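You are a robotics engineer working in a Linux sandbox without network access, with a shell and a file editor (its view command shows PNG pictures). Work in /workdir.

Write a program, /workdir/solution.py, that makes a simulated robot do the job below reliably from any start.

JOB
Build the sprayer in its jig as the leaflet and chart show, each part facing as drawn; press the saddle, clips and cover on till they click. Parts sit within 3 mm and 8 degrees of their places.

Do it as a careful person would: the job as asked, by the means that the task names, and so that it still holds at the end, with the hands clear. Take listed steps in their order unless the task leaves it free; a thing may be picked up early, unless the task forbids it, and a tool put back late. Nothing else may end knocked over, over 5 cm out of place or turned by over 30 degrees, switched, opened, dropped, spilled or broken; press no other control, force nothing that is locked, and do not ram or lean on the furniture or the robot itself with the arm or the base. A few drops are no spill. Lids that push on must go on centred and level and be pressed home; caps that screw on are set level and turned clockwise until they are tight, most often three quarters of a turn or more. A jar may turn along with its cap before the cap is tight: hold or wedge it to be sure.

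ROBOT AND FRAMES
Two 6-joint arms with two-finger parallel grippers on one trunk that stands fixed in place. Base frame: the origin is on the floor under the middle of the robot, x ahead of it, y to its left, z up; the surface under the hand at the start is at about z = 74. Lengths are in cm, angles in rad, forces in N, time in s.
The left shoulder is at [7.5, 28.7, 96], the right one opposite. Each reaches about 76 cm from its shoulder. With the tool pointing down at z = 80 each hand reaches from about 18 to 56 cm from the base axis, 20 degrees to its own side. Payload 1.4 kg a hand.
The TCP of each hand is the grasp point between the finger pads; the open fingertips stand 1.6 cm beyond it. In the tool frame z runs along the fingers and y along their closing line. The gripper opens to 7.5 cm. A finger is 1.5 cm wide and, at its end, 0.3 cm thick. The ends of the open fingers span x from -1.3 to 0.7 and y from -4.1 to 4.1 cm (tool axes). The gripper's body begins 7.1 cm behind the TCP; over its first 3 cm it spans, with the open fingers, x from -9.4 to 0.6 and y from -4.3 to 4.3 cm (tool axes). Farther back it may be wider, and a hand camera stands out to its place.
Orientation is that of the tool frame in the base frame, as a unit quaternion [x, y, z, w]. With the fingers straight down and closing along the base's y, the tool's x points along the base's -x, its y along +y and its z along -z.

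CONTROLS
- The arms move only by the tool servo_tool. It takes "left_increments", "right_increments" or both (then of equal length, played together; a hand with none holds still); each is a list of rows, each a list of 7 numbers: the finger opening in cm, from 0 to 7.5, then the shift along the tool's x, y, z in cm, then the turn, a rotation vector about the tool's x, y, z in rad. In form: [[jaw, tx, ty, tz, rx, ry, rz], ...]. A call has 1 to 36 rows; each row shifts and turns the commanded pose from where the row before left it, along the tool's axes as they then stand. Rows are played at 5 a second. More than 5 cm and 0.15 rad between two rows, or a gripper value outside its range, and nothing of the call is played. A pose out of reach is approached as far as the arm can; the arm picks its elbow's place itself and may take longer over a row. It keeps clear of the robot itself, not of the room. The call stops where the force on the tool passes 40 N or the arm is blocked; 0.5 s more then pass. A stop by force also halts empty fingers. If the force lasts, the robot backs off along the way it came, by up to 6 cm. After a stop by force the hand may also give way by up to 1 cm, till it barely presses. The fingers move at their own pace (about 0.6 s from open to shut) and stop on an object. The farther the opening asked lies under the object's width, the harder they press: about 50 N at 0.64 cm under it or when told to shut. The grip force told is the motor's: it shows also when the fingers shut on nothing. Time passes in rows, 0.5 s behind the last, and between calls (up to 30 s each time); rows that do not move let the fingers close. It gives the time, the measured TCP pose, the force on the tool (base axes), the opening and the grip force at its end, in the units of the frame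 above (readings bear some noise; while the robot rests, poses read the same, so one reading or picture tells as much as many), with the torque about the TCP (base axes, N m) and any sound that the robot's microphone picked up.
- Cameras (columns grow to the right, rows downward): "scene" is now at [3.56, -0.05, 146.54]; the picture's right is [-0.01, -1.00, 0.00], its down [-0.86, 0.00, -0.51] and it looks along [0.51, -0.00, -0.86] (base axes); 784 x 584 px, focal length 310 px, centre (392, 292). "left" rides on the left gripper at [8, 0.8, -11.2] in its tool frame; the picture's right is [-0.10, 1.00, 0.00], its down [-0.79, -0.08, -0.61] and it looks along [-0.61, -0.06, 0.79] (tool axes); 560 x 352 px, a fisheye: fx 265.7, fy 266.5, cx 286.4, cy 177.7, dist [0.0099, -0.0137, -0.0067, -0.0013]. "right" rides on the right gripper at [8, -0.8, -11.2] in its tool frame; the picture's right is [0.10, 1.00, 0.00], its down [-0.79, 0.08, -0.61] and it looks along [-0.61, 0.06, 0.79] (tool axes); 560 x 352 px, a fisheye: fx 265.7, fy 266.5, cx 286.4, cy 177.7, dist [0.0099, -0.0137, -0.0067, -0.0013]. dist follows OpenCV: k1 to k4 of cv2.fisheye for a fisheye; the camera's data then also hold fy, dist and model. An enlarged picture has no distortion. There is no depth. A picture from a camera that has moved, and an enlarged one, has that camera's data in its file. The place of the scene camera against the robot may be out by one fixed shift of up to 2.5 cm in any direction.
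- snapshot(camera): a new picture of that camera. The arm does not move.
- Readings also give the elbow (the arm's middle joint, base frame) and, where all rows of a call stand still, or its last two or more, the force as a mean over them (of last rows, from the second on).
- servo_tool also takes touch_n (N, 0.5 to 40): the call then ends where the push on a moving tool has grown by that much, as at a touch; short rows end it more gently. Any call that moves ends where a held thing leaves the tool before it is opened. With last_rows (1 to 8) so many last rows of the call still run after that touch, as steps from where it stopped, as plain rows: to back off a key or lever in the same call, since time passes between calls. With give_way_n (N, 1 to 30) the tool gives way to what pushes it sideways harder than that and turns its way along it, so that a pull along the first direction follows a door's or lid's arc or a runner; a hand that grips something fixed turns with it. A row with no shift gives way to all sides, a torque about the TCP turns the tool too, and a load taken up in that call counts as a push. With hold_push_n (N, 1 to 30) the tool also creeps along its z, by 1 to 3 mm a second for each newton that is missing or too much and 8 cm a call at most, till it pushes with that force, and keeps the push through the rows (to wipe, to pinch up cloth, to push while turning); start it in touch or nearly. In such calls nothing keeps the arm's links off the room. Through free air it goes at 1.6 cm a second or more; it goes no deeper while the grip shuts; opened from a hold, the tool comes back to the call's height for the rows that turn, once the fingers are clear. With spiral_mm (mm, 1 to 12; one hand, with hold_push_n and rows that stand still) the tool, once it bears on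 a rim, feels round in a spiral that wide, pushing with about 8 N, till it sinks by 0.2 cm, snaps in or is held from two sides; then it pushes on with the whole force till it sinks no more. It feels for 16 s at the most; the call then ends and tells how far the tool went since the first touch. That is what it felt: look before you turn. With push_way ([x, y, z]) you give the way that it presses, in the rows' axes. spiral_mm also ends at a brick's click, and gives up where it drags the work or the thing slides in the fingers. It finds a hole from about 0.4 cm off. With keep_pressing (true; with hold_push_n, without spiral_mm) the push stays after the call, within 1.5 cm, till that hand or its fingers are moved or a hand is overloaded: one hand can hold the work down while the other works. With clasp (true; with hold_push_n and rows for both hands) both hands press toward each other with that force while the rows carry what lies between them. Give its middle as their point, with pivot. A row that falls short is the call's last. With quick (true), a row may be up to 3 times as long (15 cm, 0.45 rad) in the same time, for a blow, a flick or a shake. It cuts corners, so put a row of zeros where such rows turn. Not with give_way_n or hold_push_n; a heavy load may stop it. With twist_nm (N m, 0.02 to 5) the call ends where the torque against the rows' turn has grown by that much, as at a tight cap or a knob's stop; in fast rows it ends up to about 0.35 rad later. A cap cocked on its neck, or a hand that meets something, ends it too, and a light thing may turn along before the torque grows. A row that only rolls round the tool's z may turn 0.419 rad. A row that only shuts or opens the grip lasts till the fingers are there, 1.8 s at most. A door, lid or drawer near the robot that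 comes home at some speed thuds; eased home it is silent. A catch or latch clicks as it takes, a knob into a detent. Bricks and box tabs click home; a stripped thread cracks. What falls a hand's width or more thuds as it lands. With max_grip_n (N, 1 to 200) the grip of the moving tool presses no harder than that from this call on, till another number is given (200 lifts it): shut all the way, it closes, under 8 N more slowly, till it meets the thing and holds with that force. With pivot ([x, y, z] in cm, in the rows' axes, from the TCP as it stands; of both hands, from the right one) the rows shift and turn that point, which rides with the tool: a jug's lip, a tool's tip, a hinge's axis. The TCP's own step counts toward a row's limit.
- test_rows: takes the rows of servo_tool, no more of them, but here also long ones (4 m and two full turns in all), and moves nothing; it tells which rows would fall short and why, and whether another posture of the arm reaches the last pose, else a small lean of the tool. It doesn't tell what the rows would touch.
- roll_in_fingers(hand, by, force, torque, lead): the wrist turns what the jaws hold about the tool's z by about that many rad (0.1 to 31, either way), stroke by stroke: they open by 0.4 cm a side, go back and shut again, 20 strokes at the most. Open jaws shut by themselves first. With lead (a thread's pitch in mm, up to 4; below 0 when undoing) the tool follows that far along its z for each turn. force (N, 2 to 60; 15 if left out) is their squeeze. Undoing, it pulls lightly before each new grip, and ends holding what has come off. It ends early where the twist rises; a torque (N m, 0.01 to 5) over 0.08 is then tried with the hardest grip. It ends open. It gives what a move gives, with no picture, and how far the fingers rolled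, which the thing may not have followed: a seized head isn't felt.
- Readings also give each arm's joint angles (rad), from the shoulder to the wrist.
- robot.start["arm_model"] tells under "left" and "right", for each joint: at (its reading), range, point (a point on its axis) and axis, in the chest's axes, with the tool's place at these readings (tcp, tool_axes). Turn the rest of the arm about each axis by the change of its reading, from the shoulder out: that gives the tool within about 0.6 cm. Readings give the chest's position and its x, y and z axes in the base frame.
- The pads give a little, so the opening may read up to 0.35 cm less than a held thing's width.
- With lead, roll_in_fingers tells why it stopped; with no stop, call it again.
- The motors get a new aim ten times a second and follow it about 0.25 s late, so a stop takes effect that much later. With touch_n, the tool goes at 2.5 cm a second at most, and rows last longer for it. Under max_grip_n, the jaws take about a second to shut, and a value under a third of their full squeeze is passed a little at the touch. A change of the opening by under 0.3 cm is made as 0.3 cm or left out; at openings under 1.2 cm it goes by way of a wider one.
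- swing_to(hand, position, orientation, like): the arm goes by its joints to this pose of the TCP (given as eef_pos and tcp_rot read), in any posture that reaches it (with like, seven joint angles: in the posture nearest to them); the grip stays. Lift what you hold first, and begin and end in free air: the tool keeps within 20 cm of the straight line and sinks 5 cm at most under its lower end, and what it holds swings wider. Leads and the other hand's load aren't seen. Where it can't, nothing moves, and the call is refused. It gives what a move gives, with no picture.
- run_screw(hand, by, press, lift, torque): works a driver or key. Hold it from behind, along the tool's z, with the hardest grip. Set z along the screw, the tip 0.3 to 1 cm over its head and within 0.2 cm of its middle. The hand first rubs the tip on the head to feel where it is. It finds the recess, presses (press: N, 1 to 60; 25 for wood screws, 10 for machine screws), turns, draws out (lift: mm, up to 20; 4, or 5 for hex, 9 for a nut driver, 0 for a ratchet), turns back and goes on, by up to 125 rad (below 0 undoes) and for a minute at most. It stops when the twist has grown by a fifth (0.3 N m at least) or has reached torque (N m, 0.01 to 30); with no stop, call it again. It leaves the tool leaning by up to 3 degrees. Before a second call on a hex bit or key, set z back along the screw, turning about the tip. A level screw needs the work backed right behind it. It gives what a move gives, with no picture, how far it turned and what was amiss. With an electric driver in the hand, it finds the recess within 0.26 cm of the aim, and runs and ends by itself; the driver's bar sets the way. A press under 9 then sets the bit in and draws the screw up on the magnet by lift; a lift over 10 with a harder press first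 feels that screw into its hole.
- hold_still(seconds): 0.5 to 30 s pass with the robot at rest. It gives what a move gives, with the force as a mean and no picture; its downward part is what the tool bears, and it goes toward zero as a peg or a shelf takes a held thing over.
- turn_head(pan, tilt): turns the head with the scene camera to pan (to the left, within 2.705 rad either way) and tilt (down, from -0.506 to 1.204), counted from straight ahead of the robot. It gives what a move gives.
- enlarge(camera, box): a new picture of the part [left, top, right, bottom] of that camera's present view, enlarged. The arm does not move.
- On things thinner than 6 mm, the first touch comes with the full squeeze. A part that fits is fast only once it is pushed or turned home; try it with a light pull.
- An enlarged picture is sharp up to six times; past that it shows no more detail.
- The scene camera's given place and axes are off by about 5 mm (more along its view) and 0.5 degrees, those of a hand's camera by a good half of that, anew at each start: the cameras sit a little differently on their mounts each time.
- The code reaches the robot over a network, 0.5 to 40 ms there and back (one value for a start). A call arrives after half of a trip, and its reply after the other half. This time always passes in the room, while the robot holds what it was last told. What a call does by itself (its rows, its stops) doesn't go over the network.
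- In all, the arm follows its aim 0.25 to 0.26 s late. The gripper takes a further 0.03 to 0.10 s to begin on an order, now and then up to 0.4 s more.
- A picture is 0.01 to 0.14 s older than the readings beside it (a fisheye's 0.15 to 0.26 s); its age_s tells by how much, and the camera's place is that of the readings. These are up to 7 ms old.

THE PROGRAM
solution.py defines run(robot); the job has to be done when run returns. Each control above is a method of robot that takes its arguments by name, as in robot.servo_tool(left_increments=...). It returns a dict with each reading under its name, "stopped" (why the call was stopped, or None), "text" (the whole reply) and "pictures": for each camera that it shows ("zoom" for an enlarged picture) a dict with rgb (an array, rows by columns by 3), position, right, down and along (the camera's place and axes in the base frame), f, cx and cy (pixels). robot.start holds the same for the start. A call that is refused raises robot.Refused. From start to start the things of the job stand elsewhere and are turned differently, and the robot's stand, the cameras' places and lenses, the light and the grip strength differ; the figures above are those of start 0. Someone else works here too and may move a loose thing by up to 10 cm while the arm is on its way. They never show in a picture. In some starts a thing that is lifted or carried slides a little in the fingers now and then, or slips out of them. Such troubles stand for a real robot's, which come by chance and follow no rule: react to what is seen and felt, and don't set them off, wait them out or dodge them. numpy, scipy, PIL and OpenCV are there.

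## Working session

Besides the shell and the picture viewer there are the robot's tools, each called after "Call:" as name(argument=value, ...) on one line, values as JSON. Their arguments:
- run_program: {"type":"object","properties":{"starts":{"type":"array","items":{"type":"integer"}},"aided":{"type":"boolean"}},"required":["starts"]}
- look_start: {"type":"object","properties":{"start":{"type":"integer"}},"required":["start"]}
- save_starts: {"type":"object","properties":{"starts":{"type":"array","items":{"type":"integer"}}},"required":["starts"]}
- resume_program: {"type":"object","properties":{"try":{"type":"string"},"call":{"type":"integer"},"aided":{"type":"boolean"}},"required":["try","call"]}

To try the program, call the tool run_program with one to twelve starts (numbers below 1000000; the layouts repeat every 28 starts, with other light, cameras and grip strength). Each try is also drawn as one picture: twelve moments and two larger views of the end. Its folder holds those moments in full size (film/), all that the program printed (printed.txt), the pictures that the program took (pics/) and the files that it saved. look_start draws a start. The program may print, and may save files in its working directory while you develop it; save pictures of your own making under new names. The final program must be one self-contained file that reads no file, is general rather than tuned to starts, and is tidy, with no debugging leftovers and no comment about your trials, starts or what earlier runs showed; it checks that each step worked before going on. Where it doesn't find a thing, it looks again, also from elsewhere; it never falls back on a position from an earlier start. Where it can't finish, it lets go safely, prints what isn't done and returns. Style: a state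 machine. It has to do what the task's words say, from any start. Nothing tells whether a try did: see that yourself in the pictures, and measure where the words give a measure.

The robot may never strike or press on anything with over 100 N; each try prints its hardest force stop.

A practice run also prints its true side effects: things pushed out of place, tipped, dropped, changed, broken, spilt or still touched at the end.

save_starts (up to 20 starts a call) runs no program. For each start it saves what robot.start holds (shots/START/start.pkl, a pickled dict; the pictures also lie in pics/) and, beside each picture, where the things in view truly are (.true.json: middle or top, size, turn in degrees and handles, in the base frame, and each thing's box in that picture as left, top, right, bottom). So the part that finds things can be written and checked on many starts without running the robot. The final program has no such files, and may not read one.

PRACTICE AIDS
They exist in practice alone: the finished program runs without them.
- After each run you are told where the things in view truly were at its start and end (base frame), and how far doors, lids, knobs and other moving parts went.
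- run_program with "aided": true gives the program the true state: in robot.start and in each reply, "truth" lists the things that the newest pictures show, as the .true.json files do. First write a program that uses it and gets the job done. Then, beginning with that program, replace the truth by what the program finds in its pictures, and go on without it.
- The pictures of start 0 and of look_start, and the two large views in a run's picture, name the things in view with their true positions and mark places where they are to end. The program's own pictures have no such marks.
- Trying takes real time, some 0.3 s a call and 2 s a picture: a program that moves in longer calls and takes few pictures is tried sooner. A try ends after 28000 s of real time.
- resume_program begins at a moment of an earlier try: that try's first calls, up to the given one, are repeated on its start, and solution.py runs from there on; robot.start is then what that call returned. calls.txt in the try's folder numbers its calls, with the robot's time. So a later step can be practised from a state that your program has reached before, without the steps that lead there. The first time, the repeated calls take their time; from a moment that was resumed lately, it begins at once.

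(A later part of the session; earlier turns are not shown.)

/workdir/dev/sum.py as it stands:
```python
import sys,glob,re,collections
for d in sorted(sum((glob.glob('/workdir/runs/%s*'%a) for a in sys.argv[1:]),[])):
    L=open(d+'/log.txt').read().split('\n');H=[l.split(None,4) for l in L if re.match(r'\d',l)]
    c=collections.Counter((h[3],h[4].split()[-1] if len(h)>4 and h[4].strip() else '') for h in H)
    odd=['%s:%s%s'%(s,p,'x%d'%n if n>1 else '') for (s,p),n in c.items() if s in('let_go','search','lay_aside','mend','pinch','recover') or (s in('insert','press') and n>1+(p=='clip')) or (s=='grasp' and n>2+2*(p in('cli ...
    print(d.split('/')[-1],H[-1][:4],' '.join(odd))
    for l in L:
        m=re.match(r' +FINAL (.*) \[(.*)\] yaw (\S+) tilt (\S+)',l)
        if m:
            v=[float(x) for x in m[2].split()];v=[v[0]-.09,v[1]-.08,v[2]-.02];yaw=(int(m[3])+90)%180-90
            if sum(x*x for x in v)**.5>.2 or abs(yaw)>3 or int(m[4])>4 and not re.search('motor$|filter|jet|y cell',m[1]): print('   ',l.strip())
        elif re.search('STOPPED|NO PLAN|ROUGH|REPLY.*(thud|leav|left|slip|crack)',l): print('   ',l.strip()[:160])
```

```bash
cd /workdir && wc -l src/*.py && python3 dev/sum.py 025 2>&1 | head -80
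```

```text
   125 src/a_math.py
   123 src/b_solid.py
   293 src/c_fit.py
    68 src/d_arm.py
   364 src/e_models.py
   255 src/f_finder.py
   138 src/g_bench.py
   440 src/h_plan.py
   257 src/i_hand.py
   572 src/j_job.py
  2635 total
025_start10 ['2201', 't=3145', 'real=3586', 'finish'] grasp:pumpx3 grasp:shellx9 insert:shellx9 mend:shellx8 press:shellx3 lay_aside:shellx4 recover:shellx3 search:shellx2 let_go:shell let_go:pumpx2 search:pump let_go:filter grasp:boardx5 let_go:board insert:boardx4 let_go:cell mend:clip let_go:saddlex2 recover:saddle search:saddlex6
    L w2.9 c3.8 [65.33 12.03 76.13] t39 az-45 r0 sl1.9 -> [46.99 31.03 76.13] t39 az-45 r0 sl20.2 table ROUGH
    STOPPED Stopped(None) gap 1.41 [1.00 -0.10 -1.50]
    STOPPED Stopped(None) gap 1.41 [0.70 1.20 -1.50]
    STOPPED Stopped(None) gap 2.31 [1.70 -0.30 0.60]
    FINAL lamp board [0.14 0.32 0.03] yaw 0 tilt 0
    REPLY 2827.70 stopped in row 4 (left hand): the arm was blocked (hand on something outside); the commanded pose is now the measured one ['stops so far', 'pictur
    STOPPED Stopped('stopped in row 4 (left hand): the arm was blocked (hand on something outside); the commanded pose is now the measured one') gap 0.00 [-2.60 2.1
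025_start16 ['232', 't=430', 'real=542', 'finish'] search:pumpx8
    R w1.9 c1.2 [55.81 -7.93 77.23] t21 az90 r0 sl3.0 -> [42.01 -2.02 76.23] t21 az120 r0 sl8.0 table ROUGH
025_start2 ['749', 't=1053', 'real=1242', 'finish'] let_go:motor grasp:boardx5 let_go:boardx2 insert:boardx3 lay_aside:switch lay_aside:board search:boardx8
    R w5.3 c1.4 [47.44 0.01 77.15] t24 az98 r0 sl4.8 -> [41.47 -44.92 76.22] t24 az-113 r0 sl14.6 table ROUGH
    R w1.4 c1.8 [46.15 1.00 76.98] t24 az15 r0 sl7.9 -> [39.83 -46.17 76.07] t24 az15 r0 sl20.2 table ROUGH
    L w2.3 c2.0 [46.26 0.70 77.12] t24 az30 r0 sl5.7 -> [54.92 22.53 76.22] t24 az30 r0 sl8.4 table ROUGH
    L w5.3 c2.2 [47.28 1.99 76.97] t9 az-90 r0 sl3.1 -> [55.96 23.82 76.05] t9 az-90 r0 sl3.0 table ROUGH
    R w5.3 c2.3 [47.32 1.14 76.98] t21 az97 r0 sl6.9 -> [40.98 -46.03 76.08] t21 az97 r0 sl7.1 table ROUGH
    L w1.3 c2.6 [46.15 1.30 76.98] t24 az-0 r0 sl8.7 -> [54.83 23.13 76.07] t24 az-0 r0 sl9.8 table ROUGH
    L w2.9 c2.9 [47.56 1.52 76.95] t6 az38 r0 sl4.7 -> [56.04 23.43 76.03] t6 az68 r0 sl4.4 table ROUGH
025_start3 ['1207', 't=1768', 'real=2039', 'finish'] grasp:filterx3 let_go:filter lay_aside:jet insert:boardx3 let_go:switch let_go:board grasp:clipx7 insert:clipx3 mend:clipx3 press:clipx3 let_go:clip mend:saddlex2 press:saddlex3 recover:saddlex2 search:saddlex3 let_go:saddle grasp:coverx4 recover:cover search:cover lay_aside:coverx2
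    REPLY 1363.40 stopped in row 5 (left hand): the arm was blocked (hand on something outside); the commanded pose is now the measured one ['stops so far', 'pictur
    STOPPED Stopped('stopped in row 5 (left hand): the arm was blocked (hand on something outside); the commanded pose is now the measured one') gap 0.00 [1.80 -0.8
    REPLY 1503.60 stopped in row 7 (left hand): the arm was blocked (hand on something outside); the commanded pose is now the measured one ['stops so far', 'pictur
    STOPPED Stopped('stopped in row 7 (left hand): the arm was blocked (hand on something outside); the commanded pose is now the measured one') gap 0.00 [1.00 -0.7
    REPLY 1596.80 stopped in row 6 (right hand): the held thing left the tool; the commanded pose is now the measured one ['stops so far', 'pictures'] ['stops so fa
    STOPPED Stopped('stopped in row 6 (right hand): the held thing left the tool; the commanded pose is now the measured one') gap 0.00 [-0.30 -0.50 -0.20]
025_start4 ['633', 't=917', 'real=1050', 'finish'] search:pump let_go:pumpx2 grasp:jetx3 let_go:jet lay_aside:jet grasp:switchx3 let_go:switch search:switchx5 mend:switchx2
    FINAL pump motor [-0.10 0.20 0.04] yaw 0 tilt 22
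    L w2.4 c8.0 [58.13 6.59 78.83] t33 az-75 r0 sl1.9 -> [37.60 20.29 77.83] t33 az-75 r0 sl24.4 table ROUGH
    NO PLAN
    NO PLAN
    NO PLAN
025_start9 ['907', 't=1239', 'real=1433', 'finish'] insert:boardx5 lay_aside:cell lay_aside:boardx3 search:boardx8
    L w2.7 c3.9 [69.84 17.51 76.10] t42 az-15 r0 sl1.4 -> [36.72 4.25 76.10] t42 az30 r0 sl16.4 table ROUGH
    R w6.3 c1.0 [46.07 4.87 77.25] t18 az68 r0 sl3.1 -> [39.60 -42.96 76.23] t18 az68 r0 sl17.3 table ROUGH
    L w6.6 c1.3 [46.70 6.37 76.99] t0 az180 r0 sl5.5 -> [39.23 21.53 75.83] t0 az180 r0 sl19.5 table ROUGH
```

```bash
cd /workdir && cat src/j_job.py
```

```text
# ---------------------------------------------------------------- the job

GRIP_FORCE, PINCH_FORCE = 30, 6
STEP = 0.45


def backed_off(tool, by, up=0.0):
    return shifted(tool, up * EZ - by * tool[:3, 2])


def grip_depth(part, grip):
    """How far the tool has to back off till its fingers are clear of the part."""
    points = apply(inv(grip), skin_points(part.solid))
    near = (np.abs(points[:, 1]) < 4.5) & (points[:, 0] < 1.0) & (points[:, 0] > finger_at(points[:, 2], 1) - 0.4)
    return TIP + 0.5 - points[near, 2].min(initial=0.0)


class Job:
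    """The state machine. Each state is a method that returns the next state."""

    def __init__(self, robot):
        self.robot, self.bench = robot, Bench()
        self.arms = {side: Arm(robot, name) for name, side in SIDES.items()}
        self.arm, self.ready, self.holding = self.arms[1], False, False
        self.part, self.before = None, ()
        self.move = self.grip = self.first_grip = self.released_at = None
        self.tries, self.doubts = Counter(), []

    def run(self, state):
        while state is not None:
            checkpoint(self, state)  #dev
            try:
                state = state()
            except (Stopped, self.robot.Refused):
                note_stop(self)  #dev
                state = self.recover if self.allowed('recover', 8) else None
        missing = [part.name for part in self.bench.parts if not part.built]
        print('Not done: ' + ', '.join(missing) if missing else 'The sprayer is built.')
        if self.doubts:
            print('Not surely in place: ' + ', '.join(self.doubts))

    def allowed(self, what, times):
        """Counts a try at something for the present part, and tells whether it is still within its number."""
        self.tries[self.part and self.part.name, what] += 1
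        return self.tries[self.part and self.part.name, what] <= times

    def go(self, side, tool):
        """Takes an empty hand to a pose, with the other one out of its way."""
        relief = self.bench.relief()
        self.arm = self.arms[-side]
        self.arm.park(relief)
        self.arm = self.arms[side]
        self.arm.travel(tool, relief)

    def clear_hands(self):
        relief = self.bench.relief()
        for self.arm in (self.arm, self.arms[-self.arm.side]):
            self.arm.park(relief)

    # ------------------------------------------------------------ finding things

    def overview(self):
        """A sharp picture of the whole table, with both hands out of the way."""
        self.clear_hands()
        wide = self.robot.snapshot(camera='scene')['pictures']['scene']
        size = np.array(wide['rgb'].shape[1::-1])
        corners = [[size / 2 + np.array([(i, j), (i + 1, j + 1)]) * size * wide['f'] / 1760 for i in range(-2, 2)]
                   for j in (-1, 0)]
        tiles = [[self.robot.enlarge(camera='scene', box=box.ravel().tolist())['pictures']['zoom'] for box in row]
                 for row in corners]
        view = View.of(dict(tiles[0][0], rgb=np.vstack([np.hstack([tile['rgb'] for tile in row]) for row in tiles])))
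        view.T = View.of(wide).T
        return view

    def set_up(self):
        """Finds the jig, measures both arms against it, and finds the parts."""
        bench = self.bench
        for pan, tilt in ((0, 1.0), (0, 0.92), (0.2, 1.06), (-0.2, 1.06)):
            self.robot.turn_head(pan=pan, tilt=tilt)
            view = self.overview()
            if bench.find_jig(view):
                break
        else:
            return self.finish
        calibration = Calibration(self.arms, bench)
        for arm in self.arms.values():
            arm.jaw, found = 4.0, 0
            for T in calibration.viewpoints(arm):
                if found < 7:
                    self.go(arm.side, T)
                    found += calibration.observe(arm)
            note('cal', arm.name, found, len(calibration.finger_views))  #dev
            if found < 3:
                return self.set_up if self.allowed('set up', 1) else self.finish
        note('calibration', calibration.unknowns[:12], calibration.unknowns[12:], (calibration.misfits(calibration.unknowns) ** 2).sum(1).round())  #dev
        bench.survey(view)
        note_bench(self, view)  #dev
        self.ready = True
        return self.choose

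    def choose(self):
        """Takes up the leaflet's next part; before the shell, those that have to be moved early."""
        bench = self.bench
        todo = [part for part in bench.parts if not part.built]
        if not todo:
            return self.finish
        self.part, self.before = todo[0], ()
        if self.part is bench.shell:
            for i, part in enumerate(todo[1:-1], 1):
                if part.T is not None and not part.stays and must_move_early(part, bench, todo[:i]):
                    self.part, self.before = part, todo[:i]
                    break
        if self.part.T is None:
            return self.search
        return self.check if bench.in_shell(self.part) and not self.part.measured else self.plan

    def search(self):
        """Looks over the table for a part, and where that fails, from above with a hand's camera."""
        part, bench = self.part, self.bench
        if not self.allowed('search', 7):
            return self.finish
        view = self.overview()
        bench.survey(view)
        note_bench(self, view)  #dev
        places = [bench.jig[:3, 3] + (x, y, 0) for y in (0, 18, -18, 36, -36) for x in (6, -10)]
        for place in [part.last_seen] * (part.last_seen is not None) + places:
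            if part.T is not None or part.kind.large:
                break
            place = np.r_[place[:2], TABLE_Z + 2]
            found = plan_view(place, bench.relief(), 27, ARMS)
            if found:
                self.arms[found[0]].jaw = WIDE_OPEN
                self.go(*found)
                bench.find_small(self.arm.look(place, 16, []), [part])
                note('scan', place, part.T is not None)  #dev
        return self.choose if part.T is not None or self.allowed('miss', 1) else self.finish

    def sighted(self, T, anew=True):
        """Where the hand's camera sees the loose part that should be at T; None if it isn't near.

        Anew, and where the view allows it, every way in which the part might lie there is considered.
        """
        part, arm, bench = self.part, self.arm, self.bench
        kind, others = part.kind, bench.backdrop([part])
        if kind.large:
            view = arm.look(blend(arm.T, T, 0.5)[:3, 3], 13, others)
        else:
            view = arm.look(T[:3, 3], 2 * kind.reach + 1.5, others)
        if part.measured:
            return T if self.anchor(view, T, anew) else None
        if anew and not kind.large and not kind.thin and view.T[2, 2] < -0.4:
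            quality, seen = sight(kind, view, T[:3, 3], bench.ground(), 0.15, T)
        else:
            doubt = 0.6 if anew else 0.2
            tilt, yaw = (0.01, 0.04) if kind.large else (0.02, 0.04) if kind.thin else (0.02, 0.1)
            info = spread((doubt, doubt, doubt / 2.5), (tilt, tilt, yaw))
            fits = [fit_pose(part.solid, T @ flip, [view], info, 0.35, search=1.6 * doubt)
                    for flip in FLIPS[:4 if anew and kind.thin else 1]]
            fit = fits[np.argmax([bias * fit.count * (fit.score - 0.35) for bias, fit in zip((1.3, 1.1, 1, 1), fits)])]
            quality, seen = fit.score - 0.2, fit.T
        note_fit(self, 'sight', view, part, T, seen, quality)  #dev
        return kind.nearest_twin(seen, T) if quality > 0.18 else None

    def anchor(self, view, T, first):
        """Corrects the arm's bias by where a view shows the shell, or the jig; the part in work is at T."""
        bench, arm = self.bench, self.arm
        solid, base = (SHELL.solid, bench.shell.T) if bench.shell.built else (JIG, bench.jig)
        others, views, doubt = view.others, [view], 0.35 if first else 0.12
        if first and not self.part.kind.large:
            views.insert(0, arm.look(blend(T, base, 0.3)[:3, 3], 13, others[:-1]))
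        for each in views:
            each.others = [thing for thing in others if thing[0] is not solid] + [(self.part.solid, T)]
        fit = fit_pose(solid, base, views, spread(doubt, doubt / 30), 0.25, arm.T[:3, 3], 1.5 * doubt)
        note_fit(self, 'base', views[0], None, base, fit.T, fit.score, solid, count=fit.count)  #dev
        view.others = others
        if fit.score > 0.4:
            arm.correct(base @ inv(fit.T), view)
        return fit.score > 0.4

    # ------------------------------------------------------------ picking a part up

    def plan(self):
        part, bench = self.part, self.bench
        if not self.allowed('plan', 14):
            return self.finish
        source, self.move = plan_pick(part, bench, self.before)
        note_move(self, source)  #dev
        if self.move is None:
            if self.before and not self.allowed('no early plan', 1):
                part.stays = True
                return self.choose
            if part.measured and part.kind.apart(part.T, bench.seat(part))[0] < 0.5:
                self.doubts.append(part.name)
                return self.accept
            part.lose()
            return self.search if self.allowed('no plan', 2) else self.finish
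        part.T, self.grip = source, self.move.grip
        return self.approach

    def approach(self):
        """Brings the open fingers round the part, sighting it twice on the way."""
        part, depth = self.part, grip_depth(self.part, self.grip)
        arm = self.arms[self.move.side]
        arm.jaw = min(WIDE_OPEN, self.move.width + 2 * PICK_SPARE)
        self.go(arm.side, backed_off(part.T @ self.grip, depth + 2.5, 1.0))
        for last in (False, True):
            seen = self.sighted(part.T, not last)
            if seen is None:
                part.failures.append((arm.side, self.grip))
                part.lose()
                return self.search
            shift, angle = part.kind.apart(seen, part.T)
            part.T = seen
            if shift > 1.0 or angle > 0.2:
                return self.plan
            arm.reach(backed_off(seen @ self.grip, 0 if last else depth), *((0.08, 0.1) if last else (0.3, 0.4)))
        miss = (arm.T - part.T @ self.grip)[:3, 3]
        note('reach', miss, arm.force)  #dev
        if 0.15 < miss[2] < 0.55 and norm(miss[:2]) > 0.15:
            arm.relax()
            part.T = shifted(part.T, miss[2] * EZ)
            arm.reach(shifted(part.T @ self.grip, 0.1 * EZ), 0.08, 0.15)
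            miss = (arm.T - part.T @ self.grip)[:3, 3]
            note('reach again', miss, arm.force)  #dev
        return self.grasp if norm(miss) < 0.45 else self.let_go

    def gripping(self):
        least = 0 if self.move.rough else self.move.width - (0.5 if self.part.kind.snaps else 0.33)
        return max(least, 0.03) < self.arm.gap < self.move.width + 0.1

    def grasp(self):
        part, arm = self.part, self.arm
        planned = inv(self.grip)
        off = twist_between(planned, inv(arm.T) @ part.T, np.zeros(3))
        self.grip = self.first_grip = inv(moved(planned, off * (1, 0, 1, 0, 1, 0), np.zeros(3)))
        arm.set_jaw(0, GRIP_FORCE)
        note('gap', arm.gap, self.move.width, 'F', arm.force)  #dev
        if not self.gripping():
            return self.let_go
        self.holding, part.measured = True, False
        arm.line(shifted(arm.T, 2.5 * EZ))
        if self.gripping() and (self.measure_grip(self.look_at_load(), 0.6) or self.move.rough):
            return self.carry
        arm.line(shifted(arm.T, -2.2 * EZ))
        return self.let_go

    def let_go(self):
        """Gives up a grip; the part is then sighted anew."""
        arm, tool = self.arm, self.arm.T
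        self.holding = False
        self.part.failures.append((arm.side, self.move.grip))
        arm.relax()
        arm.set_jaw(max(arm.gap, self.move.width) + 2 * PICK_SPARE)
        arm.line(backed_off(tool, grip_depth(self.part, self.grip) + 1.5, 1.0))
        return self.relocate

    def relocate(self):
        part = self.part
        part.measured = False
        if not self.bench.in_shell(part):
            seen = self.sighted(part.T)
            if seen is None:
                part.lose()
            part.T = seen
        return self.choose

    def held(self):
        return self.arm.T @ inv(self.grip)

    def look_at_load(self):
        part, arm = self.part, self.arm
        middle = blend(arm.T, self.held(), 0.5 if part.kind.large else 1)[:3, 3]
        return arm.look(middle, 13 if part.kind.large else max(4.5, part.kind.reach + 1.5), self.bench.backdrop([part]))

    def measure_grip(self, view, search):
        """Measures how the part lies in the fingers, where it may have slid, and tells whether it is seen there."""
        part, arm, T = self.part, self.arm, self.held()
        tcp, square = arm.T[:3, 3], 0.03 if part.kind.large else 0.01
        info = spread(0.3, 0.2) if self.move.rough else spread((0.15, 0.03, 0.15), (square, 0.1, square), arm.T)
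        fit = fit_pose(part.solid, T, [view], info, 0.3, tcp, search, arm.T @ inv(self.first_grip))
        if fit.score < 0.4:
            info = spread((0.4, 0.03, 0.4), (square, 0.2, square), arm.T)
            slid = max((fit_pose(part.solid, moved(T, np.r_[0, 0, 0, angle * arm.T[:3, 1]], tcp), [view], info, 0.35, tcp, 1.2)
                        for angle in (0, -0.25, 0.25, -0.5, 0.5)), key=lambda fit: fit.score)
            if slid.score > 0.5 and slid.count > 0.5 * fit.count:
                fit, self.first_grip = slid, inv(slid.T) @ arm.T
        note_fit(self, 'held', view, part, T, fit.T, fit.score, count=fit.count)  #dev
        if fit.score > 0.35:
            self.grip = inv(fit.T) @ arm.T
        return fit.score > 0.35

    # ------------------------------------------------------------ putting it in

    def rise(self):
        """How far above its seat the part is to be let go, so that the fingers, as they hold it, stay clear."""
        if self.move.stop != 'seat':
            return 0.0
        seat = self.part.kind.nearest_twin(self.bench.seat(self.part), self.move.target)
        fingers = apply(seat @ self.grip, finger_cloud(self.move.width, 0.1))
        planned = (self.move.target - seat)[2, 3]
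        return float(np.clip(self.bench.relief([self.part]).sunk(fingers) + 0.1, 0, planned + 0.6))

    def mouth(self):
        """How far above its place the part begins to enter it."""
        return self.part.kind.entry if self.move.stop == 'seat' else 0.0

    def tool_for(self, offset):
        """The tool's pose that has the held part at its place, or so far from it."""
        held = self.held()
        place = self.bench.seat(self.part) if self.move.stop == 'seat' else self.move.target
        return self.part.kind.nearest_twin(shifted(place, offset), held) @ self.grip

    def carry(self):
        part, arm, move = self.part, self.arm, self.move
        goal = shifted(move.target, (self.mouth() + 1.3) * EZ) @ self.grip
        if move.stop == 'table':
            goal = shifted(move.target, 1.5 * EZ) @ move.grip
        elif not reachable(arm.side, move.target @ self.grip):
            return self.lay_aside
        arm.travel(goal, self.bench.relief([part]), apply(inv(self.grip), skin_points(part.solid)[::3]))
        return self.put_down if move.stop == 'table' else self.align

    def lay_aside(self):
        """Plans to put the held part down, so that it can be taken better."""
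        part, arm = self.part, self.arm
        part.failures.append((arm.side, self.move.grip))
        arm.line(shifted(arm.T, 3 * EZ))
        in_hand, move = plan_put_down(part, self.bench, arm.side, self.grip)
        if move is None or not self.allowed('lay aside', 4):
            move = self.move._replace(target=part.T, grip=self.grip, stop='table')
        else:
            self.grip = self.first_grip = inv(in_hand)
        self.move = move
        note_move(self, self.held())  #dev
        return self.carry

    def align(self):
        """Brings the part just over the mouth of its place."""
        part, arm = self.part, self.arm
        for looks in range(4):
            view = self.look_at_load()
            seen = self.measure_grip(view, 0.3)
            anchored = self.anchor(view, self.held(), not looks)
            if not (looks or seen and anchored) and self.allowed('unseen', 2):
                return self.lay_aside
            goal = self.tool_for((0.35 + max(self.mouth(), self.rise())) * EZ)
            if not reachable(arm.side, goal) and self.allowed('unreachable', 2):
                return self.lay_aside
            error = twist_between(arm.T, goal, self.held()[:3, 3])
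            note('align', error[:3], error[3:] / DEG)  #dev
            arm.settle(goal, 0.05, 0.3)
            if norm(error[:2]) < 0.15 and abs(error[2]) < 0.5 and norm(error[3:]) * part.kind.reach < 0.25:
                break
        return self.insert

    def lower(self, aside, rise):
        """Lowers the part in short steps, steering it on the way, and tells how far above its place it stays."""
        arm = self.arm
        goal, caught, stalls = self.tool_for(aside + rise * EZ), self.mouth() - 0.65 - rise, 0
        left = (arm.T - goal)[2, 3]
        while left > 0.07 and stalls < 2:
            step = STEP if left > caught else left
            arm.line(shifted(goal, max(left - step, -0.1) * EZ), 0.5)
            if (arm.T - goal)[2, 3] > max(caught, 0.07):
                arm.steer(goal, 0.09)
            stalls += left - (arm.T - goal)[2, 3] < 0.3 * min(step, left)
            left = (arm.T - goal)[2, 3]
            note('  step', (arm.T - goal)[:3, 3], arm.force)  #dev
        for _ in range(2):
            if (arm.T - goal)[2, 3] > 0.1 and arm.force[2] < 4:
                arm.push(-1.5 * EZ, arm.T[:3, 3])
                note('  push', (arm.T - goal)[:3, 3], arm.force)  #dev
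        view = self.look_at_load()
        self.measure_grip(view, 0.3)
        self.anchor(view, self.held(), False)
        note('inserted rise', rise, (arm.T - self.tool_for(np.zeros(3)))[:3, 3])  #dev
        return (arm.T - self.tool_for(np.zeros(3)))[2, 3]

    def insert(self):
        """Puts the part in; where it catches, it is tried a little aside, mostly along the camera's sight."""
        arm, kind, rise = self.arm, self.part.kind, self.rise()
        ahead = unit((self.held() - arm.camera())[:3, 3] * (1, 1, 0))
        deep_enough = max(rise + 0.27, 0.45 * kind.snaps, 0 if kind.large else self.mouth() - 0.65)
        for along, across in ((0, 0), (0.22, 0), (-0.22, 0), (0, 0.16), (0, -0.16), (0.45, 0), (-0.45, 0)):
            aside = along * ahead + across * np.cross(EZ, ahead)
            if along or across:
                arm.relax()
                arm.line(shifted(arm.T, 0.4 * EZ), 0.6)
                arm.settle(self.tool_for(aside + (0.35 + max(self.mouth(), rise)) * EZ), 0.05, 0.3)
            if self.lower(aside, rise) < deep_enough:
                return self.release
        arm.relax()
        return self.lay_aside if self.allowed('caught', 2) else self.release

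    def put_down(self):
        """Sets the part on a level spot."""
        part, arm, target = self.part, self.arm, self.move.target
        self.measure_grip(self.look_at_load(), 0.3)
        tool = target @ self.move.grip
        T = part.kind.nearest_twin(tool @ inv(self.grip), target)
        level = part.kind.levelled(T)[0] if part.kind.levelled(target)[1] < 0.05 else T
        floor = apply(target, part.solid.corners)[:, 2].min()
        goal = part.kind.lying(level[:3, :3], (*level[:2, 3], floor)) @ inv(T) @ tool
        goal = goal if reachable(arm.side, goal) else tool
        arm.reach(shifted(goal, 0.5 * EZ), 0.3, 0.3)
        arm.line(shifted(goal, -0.2 * EZ), 0.5)
        note('down', twist_between(arm.T, goal, goal[:3, 3]), arm.force)  #dev
        return self.release

    def release(self):
        """Opens the fingers as far as there is room, and backs off along them."""
        part, arm, width = self.part, self.arm, self.move.width
        part.T, tool, relief = self.held(), arm.T, self.bench.relief([part])
        spares = [spare for spare in (0.3, PICK_SPARE) if relief.sunk(apply(tool, finger_cloud(width, spare + 0.15))) < 0]
        arm.relax()
        self.holding, self.released_at = False, tool
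        arm.set_jaw(width + 2 * max(spares, default=RELEASE_SPARE))
        note('released', arm.gap, (arm.T - tool)[:3, 3])  #dev
        depth = grip_depth(part, self.grip)
        arm.line(backed_off(tool, depth), 0.8)
        arm.line(backed_off(tool, depth + 1.5, 1.0))
        note_truth(self)  #dev
        return self.check if self.move.stop == 'seat' else self.relocate

    # ------------------------------------------------------------ checking, mending and pressing

    def look_at_part(self):
        """A view of the part in work, made true by the shell or the jig; none if they aren't seen."""
        part, arm = self.part, self.arm
        view = arm.look(blend(arm.T, part.T, 0.7 if part.kind.large else 1)[:3, 3],
                        14 if part.kind.large else max(4.5, part.kind.reach + 2), self.bench.backdrop([part]))
        return [view] if self.anchor(view, part.T, True) else []

    def fit_in_shell(self, views):
        """The pose of the part in work that fits these views best; if it isn't at its seat, it may be turned."""
        part = self.part
        seat = part.kind.nearest_twin(self.bench.seat(part), part.T)
        starts = [(part.T, 0.6)] + [(seat, 0)] * (part.kind.apart(part.T, seat)[0] < 1.5)
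        fits = [fit_pose(part.solid, T, views, spread(0.3, 0.12), 0.3, search=search) for T, search in starts]
        if max(fit.score for fit in fits) < 0.55 and not part.kind.large:
            T = starts[-1][0]
            fits += [fit_pose(part.solid, moved(T, np.r_[0, 0, 0.2, angle * axis], T[:3, 3]), views, spread(0.5, 0.2), 0.45, search=0.7)
                     for axis in T[:3, :3].T for angle in (-0.6, -0.3, 0.3, 0.6)]
        return max(fits, key=lambda fit: fit.score)

    def check(self):
        """Measures from two or three sides how the part lies in its seat."""
        part, bench, kind = self.part, self.bench, self.part.kind
        if not self.allowed('check', 14):
            return self.finish
        near_hand = norm((self.arm.T - part.T)[:3, 3]) < (16 if kind.large else 9)
        views, fit = self.look_at_part() if near_hand else [], None
        for looks in range(3):
            rays = [unit(part.T[:3, 3] - view.T[:3, 3]) for view in views]
            facing = part.T[:3, np.argmin(part.solid.hi - part.solid.lo)] * kind.thin
            found = plan_view(part.middle(), bench.relief(), 27 if kind.large else 19, (self.arm.side, -self.arm.side), rays, facing)
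            if found:
                self.arms[found[0]].jaw = 6.0
                self.go(*found)
                views = self.look_at_part() + views
            if len(views) < 2:
                continue
            fit = self.fit_in_shell(views)
            shift, angle = kind.apart(fit.T, bench.seat(part))
            for k, view in enumerate(views): note_fit(self, 'placed%d' % k, view, part, kind.nearest_twin(bench.seat(part), fit.T), fit.T, fit.score, count=fit.count, quiet=k)  #dev
            note('CHECK', part.name, shift, angle / DEG)  #dev
            leeway = 1.6 if part.clicked else 1.0 if len(views) < 3 else 1.3
            if fit.score > 0.42 and shift < 0.2 * leeway and angle < (5.5 + 3 * (kind is JET)) * DEG * leeway ** 0.7:
                part.T = fit.T
                return self.press if kind.snaps and not part.clicked and self.allowed('press', 3) else self.accept
            if len(views) > 2 or fit.score > 0.5 and kind.snaps and not part.clicked:
                break
        if fit is None or fit.score < 0.35:
            part.lose()
            return self.search
        part.T, part.measured = fit.T, True
        return self.mend

    def mend(self):
        """Chooses how to set right a part that doesn't sit well: by a pinch, a press, or a new grip."""
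        part, seat = self.part, self.bench.seat(self.part)
        aside, angle = norm((part.T - seat)[:2, 3]), part.kind.apart(part.T, seat)[1]
        if part.clicked and not part.kind.large:
            self.doubts.append(part.name)
            return self.accept
        if aside < 0.45 and angle < 30 * DEG:
            turned = abs(rotvec(part.kind.nearest_twin(part.T, seat) @ inv(seat))[2]) > 0.5 * angle
            if part.kind is JET and self.released_at is not None and turned and self.allowed('pinch', 2):
                return self.pinch
            if angle < 20 * DEG and self.allowed('press', 3):
                return self.press
        return self.plan

    def pinch(self):
        """Squares the part by shutting the fingers lightly where they let go of it."""
        part, tool, arm = self.part, self.released_at, self.arms[self.move.side]
        depth, arm.jaw = grip_depth(part, self.grip), self.move.width + 2 * PICK_SPARE
        self.go(arm.side, backed_off(tool, depth + 1.5, 1.0))
        self.look_at_part()
        arm.reach(backed_off(tool, depth), 0.2, 0.3)
        arm.reach(tool, 0.08, 0.15)
        arm.set_jaw(0, PINCH_FORCE)
        note('pinch', arm.gap)  #dev
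        return self.release

    def press(self):
        """Presses the part down with shut fingertips: one that snaps till it clicks, any other lightly."""
        part, bench = self.part, self.bench
        for spot in part.kind.press_at:
            point = apply(part.kind.nearest_twin(part.T, bench.seat(part)), spot)
            found = plan_press(point, bench.relief())
            if not found:
                continue
            side, tool = found
            arm = self.arms[side]
            arm.jaw, arm.clicks = 0.0, 0
            self.go(side, shifted(tool, 2 * EZ))
            note('press', arm.name, _desc(side, tool))  #dev
            self.look_at_part()
            arm.reach(shifted(tool, 0.5 * EZ), 0.08, 0.2)
            arm.line(shifted(tool, -0.1 * EZ), 0.5)
            note('touch', (arm.T - tool)[:3, 3], arm.force)  #dev
            touching = arm.command
            for _ in range(8 if part.kind.snaps else 1):
                if not arm.clicks and arm.force[2] < 31:
                    arm.push(-4.0 * EZ, point)
                    note('push', (arm.T - tool)[:3, 3], arm.force, arm.clicks)  #dev
            arm.play([touching], 1.0)
            arm.line(shifted(tool, 2 * EZ))
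            part.clicked |= arm.clicks > 0
            note_truth(self)  #dev
            if arm.clicks:
                break
        self.arm.set_jaw(4.0)
        return self.check

    def accept(self):
        part, bench = self.part, self.bench
        part.T, part.built = part.T if part is bench.shell else bench.seat(part), True
        self.released_at = None
        note_truth(self, True)  #dev
        return self.choose

    # ------------------------------------------------------------ troubles and the end

    def recover(self):
        """After a move that was stopped: lifts the hand, and goes on with its load or looks for the part."""
        part, arm = self.part, self.arm
        arm.resume()
        if self.holding and self.gripping():
            arm.line(shifted(arm.T, 1.5 * EZ))
            return self.carry if self.allowed('carry on', 1) else self.lay_aside
        if self.holding:
            part.T, self.holding = self.held(), False
        arm.line(backed_off(arm.T, 2.0, 2.0))
        if not self.ready:
            return self.set_up
        if not part.built:
            part.lose()
        return self.choose

    def finish(self):
        self.clear_hands()


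def run(robot):
    robot = Recorder(robot)  #dev
    if resumed(robot): return  #dev
    job = Job(robot)
    job.run(job.set_up)
```

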